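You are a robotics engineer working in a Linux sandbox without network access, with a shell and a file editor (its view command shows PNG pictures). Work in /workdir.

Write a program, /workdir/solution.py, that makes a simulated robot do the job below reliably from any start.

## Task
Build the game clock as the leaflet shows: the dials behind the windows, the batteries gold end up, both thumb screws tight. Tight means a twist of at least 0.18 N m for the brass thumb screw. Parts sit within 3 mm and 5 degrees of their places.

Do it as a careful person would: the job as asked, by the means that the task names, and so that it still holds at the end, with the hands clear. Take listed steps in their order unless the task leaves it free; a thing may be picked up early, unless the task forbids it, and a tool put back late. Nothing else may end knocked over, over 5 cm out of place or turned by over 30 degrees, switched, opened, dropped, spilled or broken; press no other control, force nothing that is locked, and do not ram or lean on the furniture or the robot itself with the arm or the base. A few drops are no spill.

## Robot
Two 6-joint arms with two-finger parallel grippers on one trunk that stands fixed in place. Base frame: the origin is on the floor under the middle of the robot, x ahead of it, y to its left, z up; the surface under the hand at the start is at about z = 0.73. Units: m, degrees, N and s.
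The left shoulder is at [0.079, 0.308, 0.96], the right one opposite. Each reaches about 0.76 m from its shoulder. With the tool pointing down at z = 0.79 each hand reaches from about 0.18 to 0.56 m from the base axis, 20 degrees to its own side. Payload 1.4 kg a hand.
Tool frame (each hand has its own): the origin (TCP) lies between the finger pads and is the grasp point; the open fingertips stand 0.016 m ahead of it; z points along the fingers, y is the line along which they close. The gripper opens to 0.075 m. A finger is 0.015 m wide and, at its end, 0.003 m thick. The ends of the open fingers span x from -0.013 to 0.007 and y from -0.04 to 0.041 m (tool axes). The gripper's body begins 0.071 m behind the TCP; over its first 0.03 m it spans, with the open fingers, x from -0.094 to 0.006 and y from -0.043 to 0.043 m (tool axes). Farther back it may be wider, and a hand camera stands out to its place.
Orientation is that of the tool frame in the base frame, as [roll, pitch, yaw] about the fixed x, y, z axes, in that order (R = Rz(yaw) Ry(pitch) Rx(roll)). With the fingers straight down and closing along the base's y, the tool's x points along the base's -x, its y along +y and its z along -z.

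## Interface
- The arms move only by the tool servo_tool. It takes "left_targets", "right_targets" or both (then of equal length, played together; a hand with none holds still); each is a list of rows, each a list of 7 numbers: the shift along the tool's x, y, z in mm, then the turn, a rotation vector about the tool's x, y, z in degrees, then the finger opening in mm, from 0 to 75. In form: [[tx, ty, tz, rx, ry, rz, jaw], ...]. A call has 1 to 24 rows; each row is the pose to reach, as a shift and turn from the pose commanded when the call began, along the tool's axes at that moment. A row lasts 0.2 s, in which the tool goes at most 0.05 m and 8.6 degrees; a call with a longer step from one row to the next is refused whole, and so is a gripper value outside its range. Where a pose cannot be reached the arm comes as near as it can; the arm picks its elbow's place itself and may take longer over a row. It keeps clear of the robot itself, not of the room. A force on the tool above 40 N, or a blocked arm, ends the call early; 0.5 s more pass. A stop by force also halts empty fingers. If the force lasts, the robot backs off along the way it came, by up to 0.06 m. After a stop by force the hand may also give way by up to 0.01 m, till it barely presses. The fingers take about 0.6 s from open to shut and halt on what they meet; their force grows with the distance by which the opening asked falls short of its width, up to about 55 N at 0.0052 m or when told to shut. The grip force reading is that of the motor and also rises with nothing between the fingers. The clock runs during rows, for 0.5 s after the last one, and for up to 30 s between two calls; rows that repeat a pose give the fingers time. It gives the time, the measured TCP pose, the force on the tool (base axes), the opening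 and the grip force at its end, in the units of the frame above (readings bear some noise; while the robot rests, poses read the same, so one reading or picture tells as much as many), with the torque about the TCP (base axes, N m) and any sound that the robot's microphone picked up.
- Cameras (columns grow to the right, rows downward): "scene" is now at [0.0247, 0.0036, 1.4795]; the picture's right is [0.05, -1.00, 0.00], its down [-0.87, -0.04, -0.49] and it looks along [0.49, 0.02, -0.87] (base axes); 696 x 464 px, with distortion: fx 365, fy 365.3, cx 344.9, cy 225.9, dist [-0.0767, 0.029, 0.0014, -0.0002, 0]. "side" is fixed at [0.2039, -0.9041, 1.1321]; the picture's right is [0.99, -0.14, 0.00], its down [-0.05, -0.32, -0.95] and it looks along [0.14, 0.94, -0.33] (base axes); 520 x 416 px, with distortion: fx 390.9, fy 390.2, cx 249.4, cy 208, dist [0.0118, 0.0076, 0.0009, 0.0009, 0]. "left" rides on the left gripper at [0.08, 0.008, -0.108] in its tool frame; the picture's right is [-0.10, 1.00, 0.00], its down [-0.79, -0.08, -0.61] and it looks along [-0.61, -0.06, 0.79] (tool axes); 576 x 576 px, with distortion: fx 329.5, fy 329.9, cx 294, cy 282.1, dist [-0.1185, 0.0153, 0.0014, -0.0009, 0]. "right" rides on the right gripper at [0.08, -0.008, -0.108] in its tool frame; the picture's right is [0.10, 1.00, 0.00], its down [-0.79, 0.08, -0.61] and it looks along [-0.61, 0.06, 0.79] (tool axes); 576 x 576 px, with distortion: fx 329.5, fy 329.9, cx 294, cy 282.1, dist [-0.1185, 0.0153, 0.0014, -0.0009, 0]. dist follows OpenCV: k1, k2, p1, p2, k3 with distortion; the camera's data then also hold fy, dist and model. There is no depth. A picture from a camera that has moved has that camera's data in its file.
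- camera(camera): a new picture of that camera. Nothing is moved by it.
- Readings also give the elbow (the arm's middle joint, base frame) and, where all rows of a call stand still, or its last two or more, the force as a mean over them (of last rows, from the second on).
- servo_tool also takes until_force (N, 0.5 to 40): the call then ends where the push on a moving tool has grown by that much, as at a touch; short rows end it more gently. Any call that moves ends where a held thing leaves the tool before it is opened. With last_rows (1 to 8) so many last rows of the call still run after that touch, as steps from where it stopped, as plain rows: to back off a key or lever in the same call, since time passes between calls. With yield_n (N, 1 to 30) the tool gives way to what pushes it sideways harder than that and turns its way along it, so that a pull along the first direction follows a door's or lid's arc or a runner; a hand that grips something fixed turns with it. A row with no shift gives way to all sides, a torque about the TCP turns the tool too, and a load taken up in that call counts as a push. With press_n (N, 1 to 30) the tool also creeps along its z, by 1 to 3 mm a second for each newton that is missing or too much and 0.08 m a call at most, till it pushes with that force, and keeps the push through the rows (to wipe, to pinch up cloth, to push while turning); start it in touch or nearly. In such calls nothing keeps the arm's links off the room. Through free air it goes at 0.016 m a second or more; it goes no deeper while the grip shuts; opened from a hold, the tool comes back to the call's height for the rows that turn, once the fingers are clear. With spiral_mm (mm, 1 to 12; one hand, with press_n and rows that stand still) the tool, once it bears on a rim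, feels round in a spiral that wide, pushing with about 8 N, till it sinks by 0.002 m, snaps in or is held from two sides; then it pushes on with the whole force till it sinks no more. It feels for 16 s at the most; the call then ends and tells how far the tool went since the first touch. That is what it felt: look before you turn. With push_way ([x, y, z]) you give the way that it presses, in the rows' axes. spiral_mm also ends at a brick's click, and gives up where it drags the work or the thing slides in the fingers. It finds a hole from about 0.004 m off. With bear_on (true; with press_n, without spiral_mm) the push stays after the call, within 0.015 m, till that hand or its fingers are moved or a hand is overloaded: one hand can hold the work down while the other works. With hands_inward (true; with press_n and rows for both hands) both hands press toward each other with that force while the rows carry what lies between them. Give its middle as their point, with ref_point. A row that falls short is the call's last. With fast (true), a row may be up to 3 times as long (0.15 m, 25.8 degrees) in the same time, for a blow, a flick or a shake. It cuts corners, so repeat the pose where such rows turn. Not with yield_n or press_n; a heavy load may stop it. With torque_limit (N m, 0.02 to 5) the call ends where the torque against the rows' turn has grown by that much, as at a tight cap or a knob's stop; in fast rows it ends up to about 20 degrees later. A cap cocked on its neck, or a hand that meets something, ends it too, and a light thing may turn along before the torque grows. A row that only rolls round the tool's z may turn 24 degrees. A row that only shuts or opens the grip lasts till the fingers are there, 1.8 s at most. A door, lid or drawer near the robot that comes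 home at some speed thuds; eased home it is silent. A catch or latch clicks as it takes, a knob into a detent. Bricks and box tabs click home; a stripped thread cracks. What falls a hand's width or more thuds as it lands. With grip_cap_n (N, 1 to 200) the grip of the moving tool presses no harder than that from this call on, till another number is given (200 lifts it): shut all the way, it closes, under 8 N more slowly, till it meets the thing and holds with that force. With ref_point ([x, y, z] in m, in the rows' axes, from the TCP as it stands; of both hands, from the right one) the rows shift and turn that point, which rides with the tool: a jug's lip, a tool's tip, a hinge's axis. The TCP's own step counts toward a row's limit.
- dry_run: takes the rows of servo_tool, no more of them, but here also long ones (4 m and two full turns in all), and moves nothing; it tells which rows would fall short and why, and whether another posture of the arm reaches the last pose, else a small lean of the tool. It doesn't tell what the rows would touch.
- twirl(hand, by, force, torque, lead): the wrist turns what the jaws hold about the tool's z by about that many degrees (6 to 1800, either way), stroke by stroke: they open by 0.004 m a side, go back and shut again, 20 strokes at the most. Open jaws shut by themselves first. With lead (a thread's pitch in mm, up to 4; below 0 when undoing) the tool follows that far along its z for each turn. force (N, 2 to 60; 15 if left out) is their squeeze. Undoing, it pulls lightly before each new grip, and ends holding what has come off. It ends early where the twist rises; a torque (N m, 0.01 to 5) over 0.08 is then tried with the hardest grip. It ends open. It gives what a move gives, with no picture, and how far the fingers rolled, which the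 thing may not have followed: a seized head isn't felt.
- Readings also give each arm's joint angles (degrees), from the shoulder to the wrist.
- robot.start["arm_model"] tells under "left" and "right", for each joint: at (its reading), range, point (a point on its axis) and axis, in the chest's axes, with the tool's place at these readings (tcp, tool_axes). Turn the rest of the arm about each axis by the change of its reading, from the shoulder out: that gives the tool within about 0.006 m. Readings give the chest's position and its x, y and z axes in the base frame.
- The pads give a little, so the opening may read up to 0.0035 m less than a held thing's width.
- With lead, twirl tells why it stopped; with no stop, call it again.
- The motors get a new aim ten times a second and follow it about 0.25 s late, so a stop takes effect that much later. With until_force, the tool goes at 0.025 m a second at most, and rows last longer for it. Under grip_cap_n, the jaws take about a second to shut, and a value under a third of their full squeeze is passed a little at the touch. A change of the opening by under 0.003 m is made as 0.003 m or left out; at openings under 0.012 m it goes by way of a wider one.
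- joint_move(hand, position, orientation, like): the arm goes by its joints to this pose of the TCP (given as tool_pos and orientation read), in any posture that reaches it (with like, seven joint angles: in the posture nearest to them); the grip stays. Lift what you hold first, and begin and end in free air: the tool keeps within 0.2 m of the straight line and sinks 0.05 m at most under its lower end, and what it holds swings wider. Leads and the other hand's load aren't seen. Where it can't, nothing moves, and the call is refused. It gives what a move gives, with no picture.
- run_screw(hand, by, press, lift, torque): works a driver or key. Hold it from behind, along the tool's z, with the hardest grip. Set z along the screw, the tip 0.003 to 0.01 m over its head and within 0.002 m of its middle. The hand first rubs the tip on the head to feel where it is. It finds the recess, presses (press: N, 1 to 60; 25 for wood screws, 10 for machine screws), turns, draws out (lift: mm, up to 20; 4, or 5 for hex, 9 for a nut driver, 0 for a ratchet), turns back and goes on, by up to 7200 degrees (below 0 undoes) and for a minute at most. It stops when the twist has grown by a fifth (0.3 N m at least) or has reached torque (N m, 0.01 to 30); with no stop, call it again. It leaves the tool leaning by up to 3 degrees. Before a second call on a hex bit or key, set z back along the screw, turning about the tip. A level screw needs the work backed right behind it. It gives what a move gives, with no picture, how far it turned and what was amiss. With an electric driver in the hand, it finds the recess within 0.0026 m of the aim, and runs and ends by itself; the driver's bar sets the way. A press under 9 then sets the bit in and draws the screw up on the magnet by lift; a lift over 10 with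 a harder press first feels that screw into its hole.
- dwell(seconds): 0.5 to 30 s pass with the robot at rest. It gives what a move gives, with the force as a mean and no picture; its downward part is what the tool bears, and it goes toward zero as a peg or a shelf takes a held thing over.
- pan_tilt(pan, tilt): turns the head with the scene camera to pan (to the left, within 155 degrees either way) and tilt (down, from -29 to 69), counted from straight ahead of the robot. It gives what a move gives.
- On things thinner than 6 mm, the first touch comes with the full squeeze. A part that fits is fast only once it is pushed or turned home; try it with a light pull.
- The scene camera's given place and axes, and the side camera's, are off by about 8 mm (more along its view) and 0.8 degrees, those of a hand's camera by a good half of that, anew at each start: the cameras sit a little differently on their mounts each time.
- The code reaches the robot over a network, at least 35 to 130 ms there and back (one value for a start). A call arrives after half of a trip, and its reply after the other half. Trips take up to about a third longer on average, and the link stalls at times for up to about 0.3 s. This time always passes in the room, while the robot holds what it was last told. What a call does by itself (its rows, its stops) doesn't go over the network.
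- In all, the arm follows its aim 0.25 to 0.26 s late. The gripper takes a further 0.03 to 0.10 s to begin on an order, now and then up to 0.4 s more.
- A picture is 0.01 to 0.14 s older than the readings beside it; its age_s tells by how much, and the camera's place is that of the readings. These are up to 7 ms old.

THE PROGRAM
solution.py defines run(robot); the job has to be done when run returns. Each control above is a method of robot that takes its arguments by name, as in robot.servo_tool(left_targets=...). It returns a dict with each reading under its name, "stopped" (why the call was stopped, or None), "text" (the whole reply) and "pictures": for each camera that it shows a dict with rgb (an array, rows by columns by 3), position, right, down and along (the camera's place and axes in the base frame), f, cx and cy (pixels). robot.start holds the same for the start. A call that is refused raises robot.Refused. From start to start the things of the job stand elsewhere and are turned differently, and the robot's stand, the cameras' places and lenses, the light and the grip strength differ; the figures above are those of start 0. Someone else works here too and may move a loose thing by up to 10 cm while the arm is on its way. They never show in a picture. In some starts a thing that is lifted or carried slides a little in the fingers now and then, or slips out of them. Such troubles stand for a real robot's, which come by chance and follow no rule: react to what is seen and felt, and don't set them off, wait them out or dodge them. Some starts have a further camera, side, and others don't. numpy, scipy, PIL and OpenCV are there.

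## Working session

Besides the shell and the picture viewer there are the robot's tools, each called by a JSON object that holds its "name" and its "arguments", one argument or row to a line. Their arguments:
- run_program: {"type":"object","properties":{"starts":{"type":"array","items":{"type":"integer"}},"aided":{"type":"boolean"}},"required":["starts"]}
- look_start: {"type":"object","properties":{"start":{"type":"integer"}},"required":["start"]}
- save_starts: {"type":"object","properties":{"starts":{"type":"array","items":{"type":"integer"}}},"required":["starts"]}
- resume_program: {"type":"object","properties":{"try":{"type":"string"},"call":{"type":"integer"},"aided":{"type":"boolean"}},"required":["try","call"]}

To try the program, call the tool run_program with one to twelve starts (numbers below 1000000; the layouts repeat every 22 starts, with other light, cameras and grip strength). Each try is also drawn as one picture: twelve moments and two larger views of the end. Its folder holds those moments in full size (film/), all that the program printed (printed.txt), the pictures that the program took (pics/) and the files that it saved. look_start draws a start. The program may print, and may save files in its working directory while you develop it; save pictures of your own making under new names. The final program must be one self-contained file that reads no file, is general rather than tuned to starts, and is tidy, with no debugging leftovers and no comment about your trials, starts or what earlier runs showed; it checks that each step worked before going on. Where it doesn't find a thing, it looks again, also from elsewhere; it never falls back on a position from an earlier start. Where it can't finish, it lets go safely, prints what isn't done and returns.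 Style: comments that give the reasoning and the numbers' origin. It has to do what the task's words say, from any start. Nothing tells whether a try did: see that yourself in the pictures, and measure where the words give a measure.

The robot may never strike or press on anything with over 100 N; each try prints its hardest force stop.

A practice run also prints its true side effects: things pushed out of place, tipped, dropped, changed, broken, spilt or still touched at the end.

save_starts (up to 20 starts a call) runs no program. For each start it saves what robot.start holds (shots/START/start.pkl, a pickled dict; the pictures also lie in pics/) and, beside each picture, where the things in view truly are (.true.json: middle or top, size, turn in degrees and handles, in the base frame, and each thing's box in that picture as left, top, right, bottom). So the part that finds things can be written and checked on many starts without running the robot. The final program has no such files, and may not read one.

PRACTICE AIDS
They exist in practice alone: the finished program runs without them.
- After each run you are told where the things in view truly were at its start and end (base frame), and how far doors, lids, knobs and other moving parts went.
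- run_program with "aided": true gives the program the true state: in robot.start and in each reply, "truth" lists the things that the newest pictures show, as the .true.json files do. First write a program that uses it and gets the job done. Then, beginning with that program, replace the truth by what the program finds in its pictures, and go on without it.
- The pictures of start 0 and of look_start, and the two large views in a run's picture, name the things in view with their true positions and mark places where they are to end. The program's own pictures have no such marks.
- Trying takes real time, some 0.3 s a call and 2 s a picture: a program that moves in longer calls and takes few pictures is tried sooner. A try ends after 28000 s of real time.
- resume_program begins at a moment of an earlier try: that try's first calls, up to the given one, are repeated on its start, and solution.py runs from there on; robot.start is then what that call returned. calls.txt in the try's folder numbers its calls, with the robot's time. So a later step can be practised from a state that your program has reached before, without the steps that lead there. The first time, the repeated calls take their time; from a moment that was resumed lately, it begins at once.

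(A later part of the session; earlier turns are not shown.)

{"name": "run_program", "arguments": {
  "starts": [206,207,208,209,210,211,212,213,214,215,216,217]
}}

```text
start 206: the program ran to its end; ended at 1350 s after 659 calls; force stops 0; side effects: none; picture: runs/053_start206/film.png
truly, at the start (base frame, m): wooden clock case middle [0.511, 0.194, 0.782], turned 122.0 degrees; clear dial pane middle [0.528, 0.43, 0.778], turned -87.0 degrees; clock movement middle [0.364, 0.641, 0.768], turned 87.0 degrees; blue battery middle [0.215, 0.395, 0.755], turned -110.0 degrees; black clock plunger middle [0.355, 0.554, 0.75], turned 90.0 degrees; clock movement middle [0.478, -0.291, 0.768], turned -49.0 degrees; blue battery middle [0.215, -0.172, 0.755], turned -66.0 degrees; white clock plunger middle [0.433, -0.055, 0.75], turned 79.0 degrees; orange rocker bar middle [0.329, 0.005, 0.734], turned -18.0 degrees; wooden clock top middle [0.522, -0.08, 0.745], turned -84.0 degrees; brass thumb screw middle [0.37, 0.309, 0.739], turned 111.0 degrees; brass thumb screw middle [0.232, -0.106, 0.739], turned 103.0 degrees; rocker rest middle [0.295, 0.17, 0.736], turned -90.0 degrees; small parts holder middle [0.27, -0.16, 0.741], turned -87.0 degrees; small parts holder middle [0.26, 0.47, 0.741], turned -90.0 degrees; pane holder middle [0.529, 0.43, 0.74], turned -87.0 degrees
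truly, at the end (base frame, m): wooden clock case middle [0.418, 0.161, 0.782], turned 74.0 degrees; clear dial pane middle [0.445, 0.154, 0.785], turned 74.0 degrees; clock movement middle [0.417, 0.117, 0.784], turned 74.0 degrees; blue battery middle [0.387, 0.125, 0.801], turned -56.0 degrees; black clock plunger middle [0.406, 0.12, 0.85], turned 47.0 degrees; clock movement middle [0.44, 0.2, 0.784], turned 74.0 degrees; blue battery middle [0.411, 0.208, 0.801], turned 69.0 degrees; white clock plunger middle [0.429, 0.203, 0.85], turned -88.0 degrees; orange rocker bar middle [0.418, 0.162, 0.826], turned -104.0 degrees; wooden clock top middle [0.417, 0.162, 0.843], turned -106.0 degrees; brass thumb screw middle [0.444, 0.253, 0.841], turned 84.0 degrees; brass thumb screw middle [0.392, 0.07, 0.841], turned 144.0 degrees; small parts holder middle [0.26, 0.47, 0.741], turned -90.0 degrees; small parts holder middle [0.271, -0.159, 0.741], turned -87.0 degrees; rocker rest middle [0.295, 0.17, 0.736], turned -90.0 degrees
1x the top is not where it was. | 1x the left arm was stopped: out of reach. | 1x The clock is built; its screws took over 0.25 and 0.23 N m.

start 207: the program ran to its end; ended at 1048 s after 552 calls; force stops 0; side effects: gc button white is still touched; picture: runs/053_start207/film.png
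truly, at the start (base frame, m): wooden clock case middle [0.621, 0.017, 0.782], turned -72.0 degrees; clear dial pane middle [0.666, 0.276, 0.778], turned -99.0 degrees; clock movement middle [0.352, 0.2, 0.768], turned 4.0 degrees; blue battery middle [0.469, 0.069, 0.755], turned -21.0 degrees; black clock plunger middle [0.521, 0.443, 0.75], turned -26.0 degrees; clock movement middle [0.328, -0.132, 0.768], turned -90.0 degrees; blue battery middle [0.472, -0.247, 0.755], turned 83.0 degrees; white clock plunger middle [0.659, -0.227, 0.75], turned -143.0 degrees; orange rocker bar middle [0.47, -0.1, 0.734], turned -99.0 degrees; wooden clock top middle [0.572, -0.222, 0.745], turned -88.0 degrees; brass thumb screw middle [0.506, 0.195, 0.739], turned -159.0 degrees; brass thumb screw middle [0.489, -0.348, 0.739], turned 49.0 degrees; small parts holder middle [0.36, -0.28, 0.741], turned -90.0 degrees; small parts holder middle [0.463, 0.412, 0.741], turned -122.0 degrees; rocker rest middle [0.395, 0.02, 0.736], turned -90.0 degrees
truly, at the end (base frame, m): wooden clock case middle [0.319, -0.039, 0.782], turned -90.0 degrees; clear dial pane middle [0.291, -0.04, 0.785], turned 90.0 degrees; clock movement middle [0.309, -0.082, 0.784], turned -90.0 degrees; blue battery middle [0.338, 0.004, 0.801], turned 95.0 degrees; black clock plunger middle [0.318, 0.004, 0.85], turned -160.0 degrees; clock movement middle [0.308, 0.004, 0.784], turned -90.0 degrees; blue battery middle [0.338, -0.082, 0.801], turned 22.0 degrees; white clock plunger middle [0.403, -0.39, 0.965], turned -164.0 degrees; orange rocker bar middle [0.319, -0.039, 0.826], turned -90.0 degrees; wooden clock top middle [0.318, -0.039, 0.843], turned 90.0 degrees; brass thumb screw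 middle [0.506, 0.195, 0.739], turned -159.0 degrees; brass thumb screw middle [0.489, -0.348, 0.739], turned 49.0 degrees; small parts holder middle [0.36, -0.28, 0.741], turned -90.0 degrees; small parts holder middle [0.463, 0.412, 0.741], turned -122.0 degrees
1x the case can't be made out from above it. | 1x the black plunger is not where it was. | 1x a place is out of the right arm's reach. | 12x something is under the white plunger. | 1x Giving up on the white plunger (part 9).

start 208: the program ran to its end; ended at 1325 s after 676 calls; force stops 0; side effects: none; picture: runs/053_start208/film.png
truly, at the start (base frame, m): wooden clock case middle [0.553, -0.079, 0.782], turned -101.0 degrees; clear dial pane middle [0.552, 0.215, 0.778], turned -86.0 degrees; clock movement middle [0.46, 0.247, 0.768], turned -37.0 degrees; blue battery middle [0.449, 0.32, 0.755], turned 82.0 degrees; black clock plunger middle [0.257, -0.156, 0.75], turned -70.0 degrees; clock movement middle [0.624, -0.325, 0.768], turned 0.0 degrees; blue battery middle [0.339, -0.185, 0.755], turned 167.0 degrees; white clock plunger middle [0.316, -0.268, 0.75], turned 30.0 degrees; orange rocker bar middle [0.455, 0.084, 0.734], turned 71.0 degrees; wooden clock top middle [0.496, -0.326, 0.745], turned -93.0 degrees; brass thumb screw middle [0.427, -0.025, 0.739], turned 18.0 degrees; brass thumb screw middle [0.417, -0.331, 0.739], turned 4.0 degrees; small parts holder middle [0.31, 0.22, 0.741], turned -90.0 degrees; rocker rest middle [0.345, -0.08, 0.736], turned -90.0 degrees; small parts holder middle [0.31, -0.38, 0.741], turned -90.0 degrees; pane holder middle [0.553, 0.215, 0.74], turned -86.0 degrees
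truly, at the end (base frame, m): wooden clock case middle [0.34, 0.061, 0.782], turned 30.0 degrees; clear dial pane middle [0.353, 0.037, 0.785], turned 30.0 degrees; clock movement middle [0.307, 0.031, 0.784], turned 30.0 degrees; black clock plunger middle [0.302, 0.041, 0.85], turned -72.0 degrees; clock movement middle [0.381, 0.074, 0.784], turned 30.0 degrees; blue battery middle [0.367, 0.099, 0.801], turned -159.0 degrees; white clock plunger middle [0.376, 0.083, 0.85], turned 155.0 degrees; orange rocker bar middle [0.339, 0.061, 0.826], turned -150.0 degrees; wooden clock top middle [0.339, 0.062, 0.843], turned -150.0 degrees; brass thumb screw middle [0.422, 0.109, 0.841], turned 51.0 degrees; brass thumb screw middle [0.257, 0.014, 0.841], turned -66.0 degrees; small parts holder middle [0.31, -0.38, 0.741], turned -90.0 degrees; small parts holder middle [0.31, 0.22, 0.741], turned -90.0 degrees
1x the right arm was stopped: stopped in row 10 (right hand): the held thing left th | 1x The top was dropped. | 1x the white plunger is not where it was. | 1x The clock is built; its screws took over 0.26 and 0.26 N m.

start 209: the program ran to its end; ended at 1605 s after 818 calls; force stops 0; side effects: none; picture: runs/053_start209/film.png
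truly, at the start (base frame, m): wooden clock case middle [0.576, 0.162, 0.782], turned -130.0 degrees; clear dial pane middle [0.622, 0.407, 0.778], turned -103.0 degrees; clock movement middle [0.377, 0.665, 0.768], turned -170.0 degrees; blue battery middle [0.52, 0.318, 0.755], turned -1.0 degrees; black clock plunger middle [0.489, 0.384, 0.75], turned -111.0 degrees; clock movement middle [0.452, -0.156, 0.768], turned 87.0 degrees; blue battery middle [0.537, -0.245, 0.755], turned -115.0 degrees; white clock plunger middle [0.422, 0.102, 0.75], turned 151.0 degrees; orange rocker bar middle [0.357, 0.279, 0.739], turned -155.0 degrees; wooden clock top middle [0.589, -0.064, 0.745], turned 132.0 degrees; brass thumb screw middle [0.479, 0.46, 0.739], turned -105.0 degrees; brass thumb screw middle [0.428, -0.075, 0.739], turned -36.0 degrees; small parts holder middle [0.36, 0.47, 0.741], turned -90.0 degrees; rocker rest middle [0.378, 0.313, 0.736], turned -61.0 degrees; small parts holder middle [0.36, -0.13, 0.741], turned -90.0 degrees
truly, at the end (base frame, m): wooden clock case middle [0.326, 0.101, 0.782], turned 91.0 degrees; clear dial pane middle [0.355, 0.102, 0.785], turned 91.0 degrees; clock movement middle [0.336, 0.144, 0.784], turned 91.0 degrees; blue battery middle [0.308, 0.057, 0.801], turned 33.0 degrees; black clock plunger middle [0.327, 0.057, 0.85], turned -4.0 degrees; clock movement middle [0.339, 0.058, 0.784], turned 91.0 degrees; blue battery middle [0.306, 0.143, 0.801], turned -171.0 degrees; white clock plunger middle [0.325, 0.143, 0.85], turned 132.0 degrees; orange rocker bar middle [0.326, 0.101, 0.826], turned 92.0 degrees; wooden clock top middle [0.326, 0.1, 0.843], turned 91.0 degrees; brass thumb screw middle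 [0.325, 0.196, 0.841], turned 114.0 degrees; brass thumb screw middle [0.328, 0.006, 0.841], turned 114.0 degrees; small parts holder middle [0.36, 0.47, 0.741], turned -90.0 degrees; rocker rest middle [0.378, 0.314, 0.736], turned -61.0 degrees
1x the hand does not get down to the pane. | 2x the black plunger lies otherwise than it seemed. | 1x the screw lies otherwise than it seemed. | 1x The clock is built; its screws took over 0.26 and 0.24 N m.

start 210: the program ran to its end; ended at 1490 s after 809 calls; force stops 0; side effects: none; picture: runs/053_start210/film.png
truly, at the start (base frame, m): wooden clock case middle [0.609, 0.195, 0.782], turned 85.0 degrees; clear dial pane middle [0.558, 0.42, 0.778], turned -102.0 degrees; clock movement middle [0.461, 0.462, 0.768], turned 163.0 degrees; blue battery middle [0.376, 0.568, 0.755], turned 8.0 degrees; black clock plunger middle [0.47, 0.306, 0.75], turned -110.0 degrees; clock movement middle [0.497, 0.127, 0.768], turned -82.0 degrees; blue battery middle [0.443, 0.218, 0.755], turned 111.0 degrees; white clock plunger middle [0.451, -0.11, 0.75], turned -82.0 degrees; orange rocker bar middle [0.415, -0.019, 0.734], turned 140.0 degrees; wooden clock top middle [0.536, -0.176, 0.745], turned 80.0 degrees; brass thumb screw middle [0.532, 0.27, 0.739], turned -21.0 degrees; brass thumb screw middle [0.596, 0.02, 0.739], turned 89.0 degrees; small parts holder middle [0.31, 0.42, 0.741], turned -90.0 degrees; small parts holder middle [0.31, -0.18, 0.741], turned -90.0 degrees; rocker rest middle [0.345, 0.12, 0.736], turned -90.0 degrees; pane holder middle [0.559, 0.42, 0.74], turned -102.0 degrees
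truly, at the end (base frame, m): wooden clock case middle [0.251, 0.205, 0.782], turned 92.0 degrees; clear dial pane middle [0.279, 0.207, 0.785], turned 93.0 degrees; clock movement middle [0.263, 0.163, 0.784], turned 93.0 degrees; blue battery middle [0.23, 0.248, 0.801], turned -34.0 degrees; black clock plunger middle [0.252, 0.163, 0.85], turned -92.0 degrees; clock movement middle [0.259, 0.249, 0.784], turned 92.0 degrees; blue battery middle [0.233, 0.162, 0.801], turned -162.0 degrees; white clock plunger middle [0.249, 0.249, 0.85], turned -3.0 degrees; orange rocker bar middle [0.251, 0.206, 0.826], turned 91.0 degrees; wooden clock top middle [0.25, 0.206, 0.843], turned 92.0 degrees; brass thumb screw middle [0.255, 0.11, 0.841], turned 13.0 degrees; brass thumb screw middle [0.247, 0.3, 0.841], turned 37.0 degrees; small parts holder middle [0.31, 0.42, 0.741], turned -90.0 degrees; small parts holder middle [0.31, -0.18, 0.741], turned -90.0 degrees
1x the rocker lies otherwise than it seemed. | 1x the screw lies otherwise than it seemed. | 2x the screw does not go in. | 1x The clock is built; its screws took over 0.23 and 0.21 N m.

start 211: the program ran to its end; ended at 1304 s after 645 calls; force stops 0; side effects: none; picture: runs/053_start211/film.png
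truly, at the start (base frame, m): wooden clock case middle [0.607, 0.096, 0.782], turned -93.0 degrees; clear dial pane middle [0.619, 0.357, 0.778], turned -88.0 degrees; clock movement middle [0.55, 0.391, 0.768], turned -106.0 degrees; blue battery middle [0.483, 0.12, 0.755], turned 133.0 degrees; black clock plunger middle [0.33, 0.238, 0.75], turned 101.0 degrees; clock movement middle [0.507, -0.33, 0.768], turned -108.0 degrees; blue battery middle [0.462, -0.109, 0.755], turned 22.0 degrees; white clock plunger middle [0.41, -0.109, 0.75], turned -66.0 degrees; orange rocker bar middle [0.41, 0.101, 0.736], turned -143.0 degrees; wooden clock top middle [0.599, -0.171, 0.745], turned 43.0 degrees; brass thumb screw middle [0.449, 0.184, 0.739], turned 167.0 degrees; brass thumb screw middle [0.456, -0.198, 0.739], turned -157.0 degrees; small parts holder middle [0.36, 0.37, 0.741], turned -90.0 degrees; small parts holder middle [0.36, -0.23, 0.741], turned -90.0 degrees
truly, at the end (base frame, m): wooden clock case middle [0.433, 0.379, 0.782], turned -91.0 degrees; clear dial pane middle [0.405, 0.379, 0.785], turned -91.0 degrees; clock movement middle [0.422, 0.422, 0.784], turned -91.0 degrees; blue battery middle [0.453, 0.422, 0.801], turned -160.0 degrees; black clock plunger middle [0.434, 0.422, 0.85], turned 137.0 degrees; clock movement middle [0.421, 0.337, 0.784], turned -90.0 degrees; blue battery middle [0.452, 0.336, 0.801], turned 44.0 degrees; white clock plunger middle [0.432, 0.336, 0.85], turned -122.0 degrees; orange rocker bar middle [0.433, 0.379, 0.826], turned -91.0 degrees; wooden clock top middle [0.433, 0.379, 0.843], turned -91.0 degrees; brass thumb screw middle [0.434, 0.474, 0.841], turned -124.0 degrees; brass thumb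 screw middle [0.432, 0.284, 0.841], turned -126.0 degrees; small parts holder middle [0.36, 0.37, 0.741], turned -90.0 degrees; small parts holder middle [0.36, -0.23, 0.741], turned -90.0 degrees
1x The clock is built; its screws took over 0.26 and 0.24 N m.

start 212: the program ran to its end; ended at 1489 s after 790 calls; force stops 0; side effects: none; picture: runs/053_start212/film.png
truly, at the start (base frame, m): wooden clock case middle [0.546, 0.032, 0.782], turned -79.0 degrees; clear dial pane middle [0.496, 0.299, 0.778], turned -115.0 degrees; clock movement middle [0.455, 0.487, 0.768], turned -63.0 degrees; blue battery middle [0.355, 0.513, 0.755], turned 120.0 degrees; black clock plunger middle [0.374, 0.283, 0.75], turned -167.0 degrees; clock movement middle [0.484, -0.26, 0.768], turned 33.0 degrees; blue battery middle [0.201, -0.263, 0.755], turned 161.0 degrees; white clock plunger middle [0.399, 0.07, 0.75], turned 77.0 degrees; orange rocker bar middle [0.369, 0.159, 0.734], turned 22.0 degrees; wooden clock top middle [0.327, -0.098, 0.745], turned 175.0 degrees; brass thumb screw middle [0.461, 0.038, 0.739], turned -47.0 degrees; brass thumb screw middle [0.199, -0.2, 0.739], turned 139.0 degrees; rocker rest middle [0.295, 0.02, 0.736], turned -90.0 degrees; small parts holder middle [0.26, -0.28, 0.741], turned -90.0 degrees; small parts holder middle [0.26, 0.32, 0.741], turned -90.0 degrees; pane holder middle [0.496, 0.298, 0.74], turned -115.0 degrees
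truly, at the end (base frame, m): wooden clock case middle [0.225, 0.086, 0.782], turned -89.0 degrees; clear dial pane middle [0.196, 0.085, 0.785], turned 91.0 degrees; clock movement middle [0.213, 0.128, 0.784], turned -88.0 degrees; black clock plunger middle [0.224, 0.128, 0.85], turned 114.0 degrees; clock movement middle [0.214, 0.042, 0.784], turned -88.0 degrees; blue battery middle [0.245, 0.043, 0.801], turned -159.0 degrees; white clock plunger middle [0.226, 0.042, 0.85], turned 63.0 degrees; orange rocker bar middle [0.225, 0.085, 0.826], turned -89.0 degrees; wooden clock top middle [0.225, 0.085, 0.843], turned 91.0 degrees; brass thumb screw middle [0.222, 0.181, 0.841], turned -1.0 degrees; brass thumb screw middle [0.227, -0.009, 0.841], turned -24.0 degrees; small parts holder middle [0.26, 0.32, 0.741], turned -90.0 degrees; small parts holder middle [0.26, -0.28, 0.741], turned -90.0 degrees
1x the case is not where it was. | 1x The clock is built; its screws took over 0.22 and 0.22 N m.

start 213: the program ran to its end; ended at 1473 s after 739 calls; force stops 0; side effects: none; picture: runs/053_start213/film.png
truly, at the start (base frame, m): wooden clock case middle [0.571, 0.179, 0.782], turned -97.0 degrees; clear dial pane middle [0.429, 0.447, 0.778], turned -71.0 degrees; clock movement middle [0.467, 0.286, 0.768], turned 107.0 degrees; blue battery middle [0.522, 0.319, 0.755], turned -91.0 degrees; black clock plunger middle [0.207, 0.607, 0.75], turned -7.0 degrees; clock movement middle [0.377, 0.243, 0.768], turned 53.0 degrees; blue battery middle [0.241, 0.241, 0.755], turned -93.0 degrees; white clock plunger middle [0.208, 0.046, 0.75], turned 73.0 degrees; orange rocker bar middle [0.257, 0.146, 0.734], turned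 -79.0 degrees; wooden clock top middle [0.431, -0.12, 0.745], turned -9.0 degrees; brass thumb screw middle [0.397, 0.582, 0.739], turned -105.0 degrees; brass thumb screw middle [0.305, 0.076, 0.739], turned -175.0 degrees; small parts holder middle [0.26, -0.03, 0.741], turned -90.0 degrees; rocker rest middle [0.295, 0.27, 0.736], turned -90.0 degrees; pane holder middle [0.43, 0.448, 0.74], turned -71.0 degrees; small parts holder middle [0.26, 0.57, 0.741], turned -90.0 degrees
truly, at the end (base frame, m): wooden clock case middle [0.417, 0.103, 0.782], turned -120.0 degrees; clear dial pane middle [0.393, 0.117, 0.785], turned 60.0 degrees; clock movement middle [0.385, 0.071, 0.784], turned -120.0 degrees; blue battery middle [0.456, 0.13, 0.801], turned -150.0 degrees; black clock plunger middle [0.439, 0.14, 0.85], turned 94.0 degrees; clock movement middle [0.43, 0.145, 0.784], turned -120.0 degrees; blue battery middle [0.412, 0.056, 0.801], turned -15.0 degrees; white clock plunger middle [0.396, 0.066, 0.85], turned 17.0 degrees; orange rocker bar middle [0.417, 0.103, 0.826], turned -120.0 degrees; wooden clock top middle [0.417, 0.103, 0.843], turned 60.0 degrees; brass thumb screw middle [0.465, 0.185, 0.841], turned -171.0 degrees; brass thumb screw middle [0.369, 0.021, 0.841], turned -95.0 degrees; small parts holder middle [0.26, 0.57, 0.741], turned -90.0 degrees; rocker rest middle [0.295, 0.27, 0.736], turned -90.0 degrees; pane holder middle [0.43, 0.448, 0.74], turned -71.0 degrees
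1x the white plunger can't be made out from above it. | 1x the case is not where it was. | 1x The clock is built; its screws took over 0.25 and 0.21 N m.

start 214: the program ran to its end; ended at 1276 s after 640 calls; force stops 0; side effects: none; picture: runs/053_start214/film.png
truly, at the start (base frame, m): wooden clock case middle [0.635, 0.153, 0.782], turned -177.0 degrees; clear dial pane middle [0.587, 0.442, 0.778], turned -94.0 degrees; clock movement middle [0.368, 0.264, 0.768], turned -79.0 degrees; blue battery middle [0.567, 0.313, 0.755], turned 42.0 degrees; black clock plunger middle [0.371, 0.625, 0.75], turned 81.0 degrees; clock movement middle [0.475, 0.016, 0.768], turned -86.0 degrees; blue battery middle [0.393, -0.209, 0.755], turned 171.0 degrees; white clock plunger middle [0.468, -0.145, 0.75], turned -76.0 degrees; orange rocker bar middle [0.505, 0.283, 0.734], turned 98.0 degrees; wooden clock top middle [0.624, -0.051, 0.745], turned -60.0 degrees; brass thumb screw middle [0.462, 0.606, 0.739], turned 86.0 degrees; brass thumb screw middle [0.488, -0.08, 0.739], turned 10.0 degrees; small parts holder middle [0.41, -0.08, 0.741], turned -90.0 degrees; small parts holder middle [0.41, 0.52, 0.741], turned -90.0 degrees; rocker rest middle [0.445, 0.22, 0.736], turned -90.0 degrees; pane holder middle [0.588, 0.442, 0.74], turned -94.0 degrees
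truly, at the end (base frame, m): wooden clock case middle [0.366, 0.158, 0.782], turned -91.0 degrees; clear dial pane middle [0.338, 0.158, 0.785], turned 89.0 degrees; clock movement middle [0.356, 0.202, 0.784], turned -91.0 degrees; blue battery middle [0.386, 0.201, 0.801], turned 105.0 degrees; black clock plunger middle [0.366, 0.201, 0.85], turned -89.0 degrees; clock movement middle [0.354, 0.116, 0.784], turned -91.0 degrees; blue battery middle [0.385, 0.115, 0.801], turned -119.0 degrees; white clock plunger middle [0.365, 0.115, 0.85], turned -43.0 degrees; orange rocker bar middle [0.366, 0.158, 0.826], turned 88.0 degrees; wooden clock top middle [0.366, 0.158, 0.843], turned -91.0 degrees; brass thumb screw middle [0.365, 0.063, 0.841], turned -140.0 degrees; brass thumb screw middle [0.368, 0.253, 0.841], turned 70.0 degrees; small parts holder middle [0.41, 0.52, 0.741], turned -90.0 degrees; small parts holder middle [0.41, -0.08, 0.741], turned -90.0 degrees
1x the left arm was stopped: out of reach. | 1x the rocker is not where it was. | 1x the screw lies otherwise than it seemed. | 1x The clock is built; its screws took over 0.24 and 0.27 N m.

start 215: the program ran to its end; ended at 1227 s after 614 calls; force stops 0; side effects: none; picture: runs/053_start215/film.png
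truly, at the start (base frame, m): wooden clock case middle [0.522, -0.059, 0.782], turned -82.0 degrees; clear dial pane middle [0.601, 0.211, 0.778], turned -117.0 degrees; clock movement middle [0.486, 0.175, 0.768], turned 131.0 degrees; blue battery middle [0.471, 0.388, 0.755], turned 146.0 degrees; black clock plunger middle [0.336, 0.423, 0.75], turned 140.0 degrees; clock movement middle [0.615, -0.223, 0.768], turned 14.0 degrees; blue battery middle [0.423, -0.365, 0.755], turned 25.0 degrees; white clock plunger middle [0.443, -0.227, 0.75], turned 120.0 degrees; orange rocker bar middle [0.641, -0.113, 0.734], turned 86.0 degrees; wooden clock top middle [0.569, -0.354, 0.745], turned -169.0 degrees; brass thumb screw middle [0.412, 0.109, 0.739], turned 156.0 degrees; brass thumb screw middle [0.447, -0.449, 0.739], turned 41.0 degrees; small parts holder middle [0.36, 0.27, 0.741], turned -90.0 degrees; small parts holder middle [0.36, -0.33, 0.741], turned -90.0 degrees; rocker rest middle [0.395, -0.03, 0.736], turned -90.0 degrees
truly, at the end (base frame, m): wooden clock case middle [0.328, -0.033, 0.782], turned 90.0 degrees; clear dial pane middle [0.357, -0.033, 0.785], turned 90.0 degrees; clock movement middle [0.34, -0.076, 0.784], turned 90.0 degrees; blue battery middle [0.309, -0.077, 0.801], turned 107.0 degrees; black clock plunger middle [0.328, -0.076, 0.85], turned 44.0 degrees; clock movement middle [0.34, 0.01, 0.784], turned 90.0 degrees; blue battery middle [0.309, 0.01, 0.801], turned 9.0 degrees; white clock plunger middle [0.328, 0.01, 0.85], turned -113.0 degrees; orange rocker bar middle [0.329, -0.033, 0.826], turned 90.0 degrees; wooden clock top middle [0.328, -0.034, 0.843], turned 90.0 degrees; brass thumb screw middle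 [0.328, -0.128, 0.841], turned 131.0 degrees; brass thumb screw middle [0.328, 0.062, 0.841], turned 149.0 degrees; small parts holder middle [0.36, 0.27, 0.741], turned -90.0 degrees; small parts holder middle [0.36, -0.33, 0.741], turned -90.0 degrees
1x The clock is built; its screws took over 0.22 and 0.22 N m.

start 216: the program ran to its end; ended at 1452 s after 739 calls; force stops 0; side effects: none; picture: runs/053_start216/film.png
truly, at the start (base frame, m): wooden clock case middle [0.556, -0.051, 0.782], turned 83.0 degrees; clear dial pane middle [0.538, 0.205, 0.778], turned -80.0 degrees; clock movement middle [0.72, -0.04, 0.768], turned -138.0 degrees; blue battery middle [0.466, 0.263, 0.755], turned -26.0 degrees; black clock plunger middle [0.423, 0.334, 0.75], turned 18.0 degrees; clock movement middle [0.489, -0.229, 0.768], turned 90.0 degrees; blue battery middle [0.366, -0.144, 0.755], turned 57.0 degrees; white clock plunger middle [0.463, -0.598, 0.75], turned 25.0 degrees; orange rocker bar middle [0.417, 0.064, 0.734], turned -12.0 degrees; wooden clock top middle [0.631, -0.322, 0.745], turned -86.0 degrees; brass thumb screw middle [0.348, 0.243, 0.739], turned 61.0 degrees; brass thumb screw middle [0.457, -0.365, 0.742], turned 92.0 degrees; small parts holder middle [0.41, 0.22, 0.741], turned -90.0 degrees; small parts holder middle [0.41, -0.38, 0.741], turned -90.0 degrees; pane holder middle [0.539, 0.206, 0.74], turned -80.0 degrees; rocker rest middle [0.445, -0.08, 0.736], turned -90.0 degrees
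truly, at the end (base frame, m): wooden clock case middle [0.36, 0.022, 0.782], turned 90.0 degrees; clear dial pane middle [0.388, 0.022, 0.785], turned -90.0 degrees; clock movement middle [0.372, -0.021, 0.784], turned 90.0 degrees; blue battery middle [0.341, -0.022, 0.801], turned -21.0 degrees; black clock plunger middle [0.36, -0.021, 0.85], turned -65.0 degrees; clock movement middle [0.371, 0.065, 0.784], turned 90.0 degrees; blue battery middle [0.341, 0.065, 0.801], turned 44.0 degrees; white clock plunger middle [0.36, 0.065, 0.85], turned 107.0 degrees; orange rocker bar middle [0.36, 0.022, 0.826], turned -90.0 degrees; wooden clock top middle [0.36, 0.022, 0.843], turned -90.0 degrees; brass thumb screw middle [0.36, -0.073, 0.841], turned -152.0 degrees; brass thumb screw middle [0.36, 0.117, 0.841], turned -17.0 degrees; small parts holder middle [0.41, 0.22, 0.741], turned -90.0 degrees; small parts holder middle [0.408, -0.38, 0.741], turned -90.0 degrees
1x the right arm was stopped: stopped in row 6 (right hand): the held thing left the | 1x The movement was dropped. | 1x the case is not where it was. | 1x The clock is built; its screws took over 0.22 and 0.25 N m.

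start 217: the program ran to its end; ended at 2000 s after 1010 calls; force stops 0; side effects: none; picture: runs/053_start217/film.png
truly, at the start (base frame, m): wooden clock case middle [0.629, -0.109, 0.782], turned 11.0 degrees; clear dial pane middle [0.805, 0.131, 0.778], turned -116.0 degrees; clock movement middle [0.639, 0.116, 0.768], turned 9.0 degrees; blue battery middle [0.509, 0.197, 0.755], turned -87.0 degrees; black clock plunger middle [0.734, 0.276, 0.75], turned -86.0 degrees; clock movement middle [0.53, 0.008, 0.768], turned -142.0 degrees; blue battery middle [0.406, -0.081, 0.755], turned 92.0 degrees; white clock plunger middle [0.507, -0.295, 0.75], turned 159.0 degrees; orange rocker bar middle [0.333, 0.002, 0.734], turned -104.0 degrees; wooden clock top middle [0.357, -0.33, 0.745], turned 44.0 degrees; brass thumb screw middle [0.444, 0.128, 0.739], turned 6.0 degrees; brass thumb screw middle [0.454, -0.042, 0.739], turned 129.0 degrees; small parts holder middle [0.233, -0.134, 0.741], turned -135.0 degrees; rocker rest middle [0.47, 0.053, 0.736], turned -135.0 degrees
truly, at the end (base frame, m): wooden clock case middle [0.328, -0.363, 0.782], turned -91.0 degrees; clear dial pane middle [0.299, -0.363, 0.785], turned 89.0 degrees; clock movement middle [0.318, -0.32, 0.784], turned -91.0 degrees; blue battery middle [0.346, -0.406, 0.801], turned -126.0 degrees; black clock plunger middle [0.329, -0.32, 0.85], turned 143.0 degrees; clock movement middle [0.315, -0.406, 0.784], turned -91.0 degrees; blue battery middle [0.348, -0.32, 0.801], turned 95.0 degrees; white clock plunger middle [0.327, -0.406, 0.85], turned 75.0 degrees; orange rocker bar middle [0.328, -0.363, 0.826], turned -91.0 degrees; wooden clock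 top middle [0.327, -0.363, 0.843], turned -91.0 degrees; brass thumb screw middle [0.326, -0.458, 0.841], turned 123.0 degrees; brass thumb screw middle [0.33, -0.268, 0.841], turned -179.0 degrees
2x the black plunger does not go in. | 1x the black plunger lies otherwise than it seemed. | 2x the black plunger is not where it was. | 1x The clock is built; its screws took over 0.23 and 0.25 N m.
```

```bash
cd /workdir; awk '/== the white plunger/{p=1} p' runs/053_start207/log.txt | cut -c1-150 | head -70; cat dev/vw.py
```

```text
== the white plunger (part 9) | call 452 look 117 t 807 cpu 110
white plunger right cost 0.7 13 tilt 30/30 skew 0 t 721.2
  anchor [-2.6, 0.0, 0.3, -0.0, -0.4, -0.0]
  look 0 True False [0.0, 0.0, -0.0, -0.0, -0.0, 0.0]
  look 1 True False [0.0, 0.0, -0.0, -0.0, -0.0, 0.0]
  look 2 True False [0.0, 0.1, -0.0, -0.0, -0.1, 0.0]
  miss [0.3, -0.4, 0.3, -0.0, 0.3, -0.1]
  width 21.8 of 23.8, 60 N
  hold False False case False [-23.8, -0.0, 13.3, 0.0, 54.0, 0.0]
Trouble: a place is out of the right arm's reach.
== the white plunger (part 9) | call 469 look 121 t 836 cpu 111
white plunger right cost 5.9 None tilt 37/16 skew 0 t 836.5
  hold True False case True [0.4, -1.2, -1.5, -1.5, 0.6, 0.0]
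  down [-2.9, -0.7, -15.2, 0.4, 0.3, 0.1]
Trouble: something is under the white plunger.
== the white plunger (part 9) | call 475 look 122 t 852 cpu 113
white plunger right cost 6.1 None tilt 16/16 skew 0 t 851.5
  hold True False case True [-0.5, -0.2, -0.4, -0.5, -0.5, -0.0]
  down [-2.3, 0.3, -15.4, 0.1, 0.9, 0.5]
Trouble: something is under the white plunger.
== the white plunger (part 9) | call 481 look 123 t 866 cpu 115
white plunger right cost 6.0 None tilt 15/16 skew 0 t 865.8
  hold True False case True [0.6, 0.0, 0.5, -0.2, 0.5, -0.0]
  down [-3.1, 0.2, -14.3, -0.4, -0.0, 0.0]
Trouble: something is under the white plunger.
== the white plunger (part 9) | call 488 look 124 t 884 cpu 117
white plunger right cost 5.8 None tilt 16/16 skew 0 t 884.0
  hold True False case True [0.2, -0.1, -0.1, -0.2, -0.3, -0.0]
  down [-3.8, -1.6, -14.4, 0.3, 0.1, 0.2]
Trouble: something is under the white plunger.
== the white plunger (part 9) | call 495 look 125 t 903 cpu 120
white plunger right cost 6.0 None tilt 16/16 skew 0 t 902.9
  hold True False case False [0.2, -0.0, 0.1, -0.0, -0.5, -0.0]
  down [-3.0, -0.8, -14.3, 0.3, 0.1, -0.3]
Trouble: something is under the white plunger.
== the white plunger (part 9) | call 502 look 126 t 920 cpu 122
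white plunger right cost 5.9 None tilt 16/16 skew 0 t 920.5
  hold True False case False [0.1, -0.0, -0.1, -0.1, -0.3, -0.0]
  down [-2.7, 0.0, -13.9, 0.3, 0.4, 0.3]
Trouble: something is under the white plunger.
== the white plunger (part 9) | call 509 look 127 t 939 cpu 124
white plunger right cost 6.3 None tilt 16/16 skew 0 t 938.6
  hold True False case False [0.3, 0.0, 0.1, 0.0, -0.4, -0.0]
  down [-2.8, 2.0, -14.1, -0.2, 0.3, -0.4]
Trouble: something is under the white plunger.
== the white plunger (part 9) | call 516 look 128 t 958 cpu 127
white plunger right cost 5.9 None tilt 6/6 skew 0 t 958.3
  hold True False case False [0.2, -0.0, -0.0, -0.0, -0.4, -0.0]
  down [-0.4, 1.0, -14.1, 0.1, 0.7, 0.4]
Trouble: something is under the white plunger.
== the white plunger (part 9) | call 523 look 129 t 977 cpu 129
white plunger right cost 6.3 None tilt 5/6 skew 0 t 976.8
  hold True False case False [0.3, 0.0, 0.1, 0.0, -0.4, -0.0]
  down [-1.0, 2.4, -13.8, -0.5, 0.4, -0.2]
Trouble: something is under the white plunger.
== the white plunger (part 9) | call 530 look 130 t 996 cpu 131
white plunger right cost 5.8 None tilt 6/6 skew 0 t 995.7
  hold True False case True [0.4, 0.0, 0.0, 0.0, -0.5, -0.0]
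  down [-1.2, -2.4, -13.2, 0.4, 0.7, -0.5]
Trouble: something is under the white plunger.
== the white plunger (part 9) | call 536 look 131 t 1008 cpu 134
white plunger right cost 5.9 None tilt 5/6 skew 0 t 1008.3
  hold True False case False [0.2, 0.0, -0.1, 0.0, -0.5, -0.0]
  down [-2.5, 2.1, -13.6, -0.3, 0.5, 0.3]
Trouble: something is under the white plunger.
Giving up on the white plunger (part 9).
white plunger right cost 5.0 None tilt 5/6 skew 0 t 1026.5
  hold False False case False [-0.0, 0.0, -0.0, -0.0, 0.0, -0.0]
  down [0.2, -1.6, -13.3, 0.3, 1.1, -0.5]
Trouble: something is under the white plunger.
"""vw.py run idx... : re-digests logged looks from their snapshots. idx may be n or n:x0,y0,size (crop)"""
from rr import *
def looks(run): return [x for x in load(run) if x[0]=='look']
def redo(x,log=True):
    w=World.__new__(World);w.arms,w.things,P,w.pictures,w.case,w.sought=pickle.loads(x[4]);arms,things=w.arms,w.things
    for t in things:
        t.shape=SHAPES[t.kind]
        if not hasattr(t,"speed"): t.speed,t.track=np.zeros(3),None
    w.time=0
    w.P=np.zeros((72+240,)*2);w.P[:len(P),:len(P)]=P;w.ground=Ground(arms);w.rng=np.random.default_rng(0);w.excused=[];w.ground.inside+=1;w.astray=set(os.environ.get('ASTRAY','').split(','))-{''}
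    if log: w.note=lambda arm,view,k,f,tag:f and print('     %s %s sc %.2f sup %.2f ag %.2f sp %.2f sh %.2f st %.1f/%.1f'%(k,tag,f.score,f.support,f.agree,f.spill,f.share,*f.dev),f.motion/np.repeat((MM,DEG),3))
    a=w.arms[x[1]=='right'];p=pic(x[2]);return w,a,w.digest(a,p),p
def tile(ims,n=3):
    ims=ims+[0*ims[0]]*(-len(ims)%n) if len(ims)>n else ims
    return np.vstack([np.hstack(ims[i:i+n]) for i in range(0,len(ims),n)])
if __name__=='__main__':
    L=looks(sys.argv[1]);print(len(L),'looks');ims=[];raw='raw' in sys.argv;quiet='q' in sys.argv
    for s in sys.argv[2:]:
        if s in('raw','q'): continue
        i,*c=s.split(':');print('look',i);w,a,v,p=redo(L[int(i)],not quiet)
        x0,y0,n=map(int,c[0].split(',')) if c else (0,0,576);k=576/n
        im=cv2.resize(bright(p['rgb'],v.exposure),None,fx=k,fy=k,interpolation=cv2.INTER_CUBIC) if raw else draw(w,a,v,p['rgb'],k)
        ims.append(cv2.resize(im[int(y0*k):int(y0*k)+(576 if c else 480),int(x0*k):int(x0*k)+576],(576,576 if c else 480)))
    save('a',tile(ims))
```

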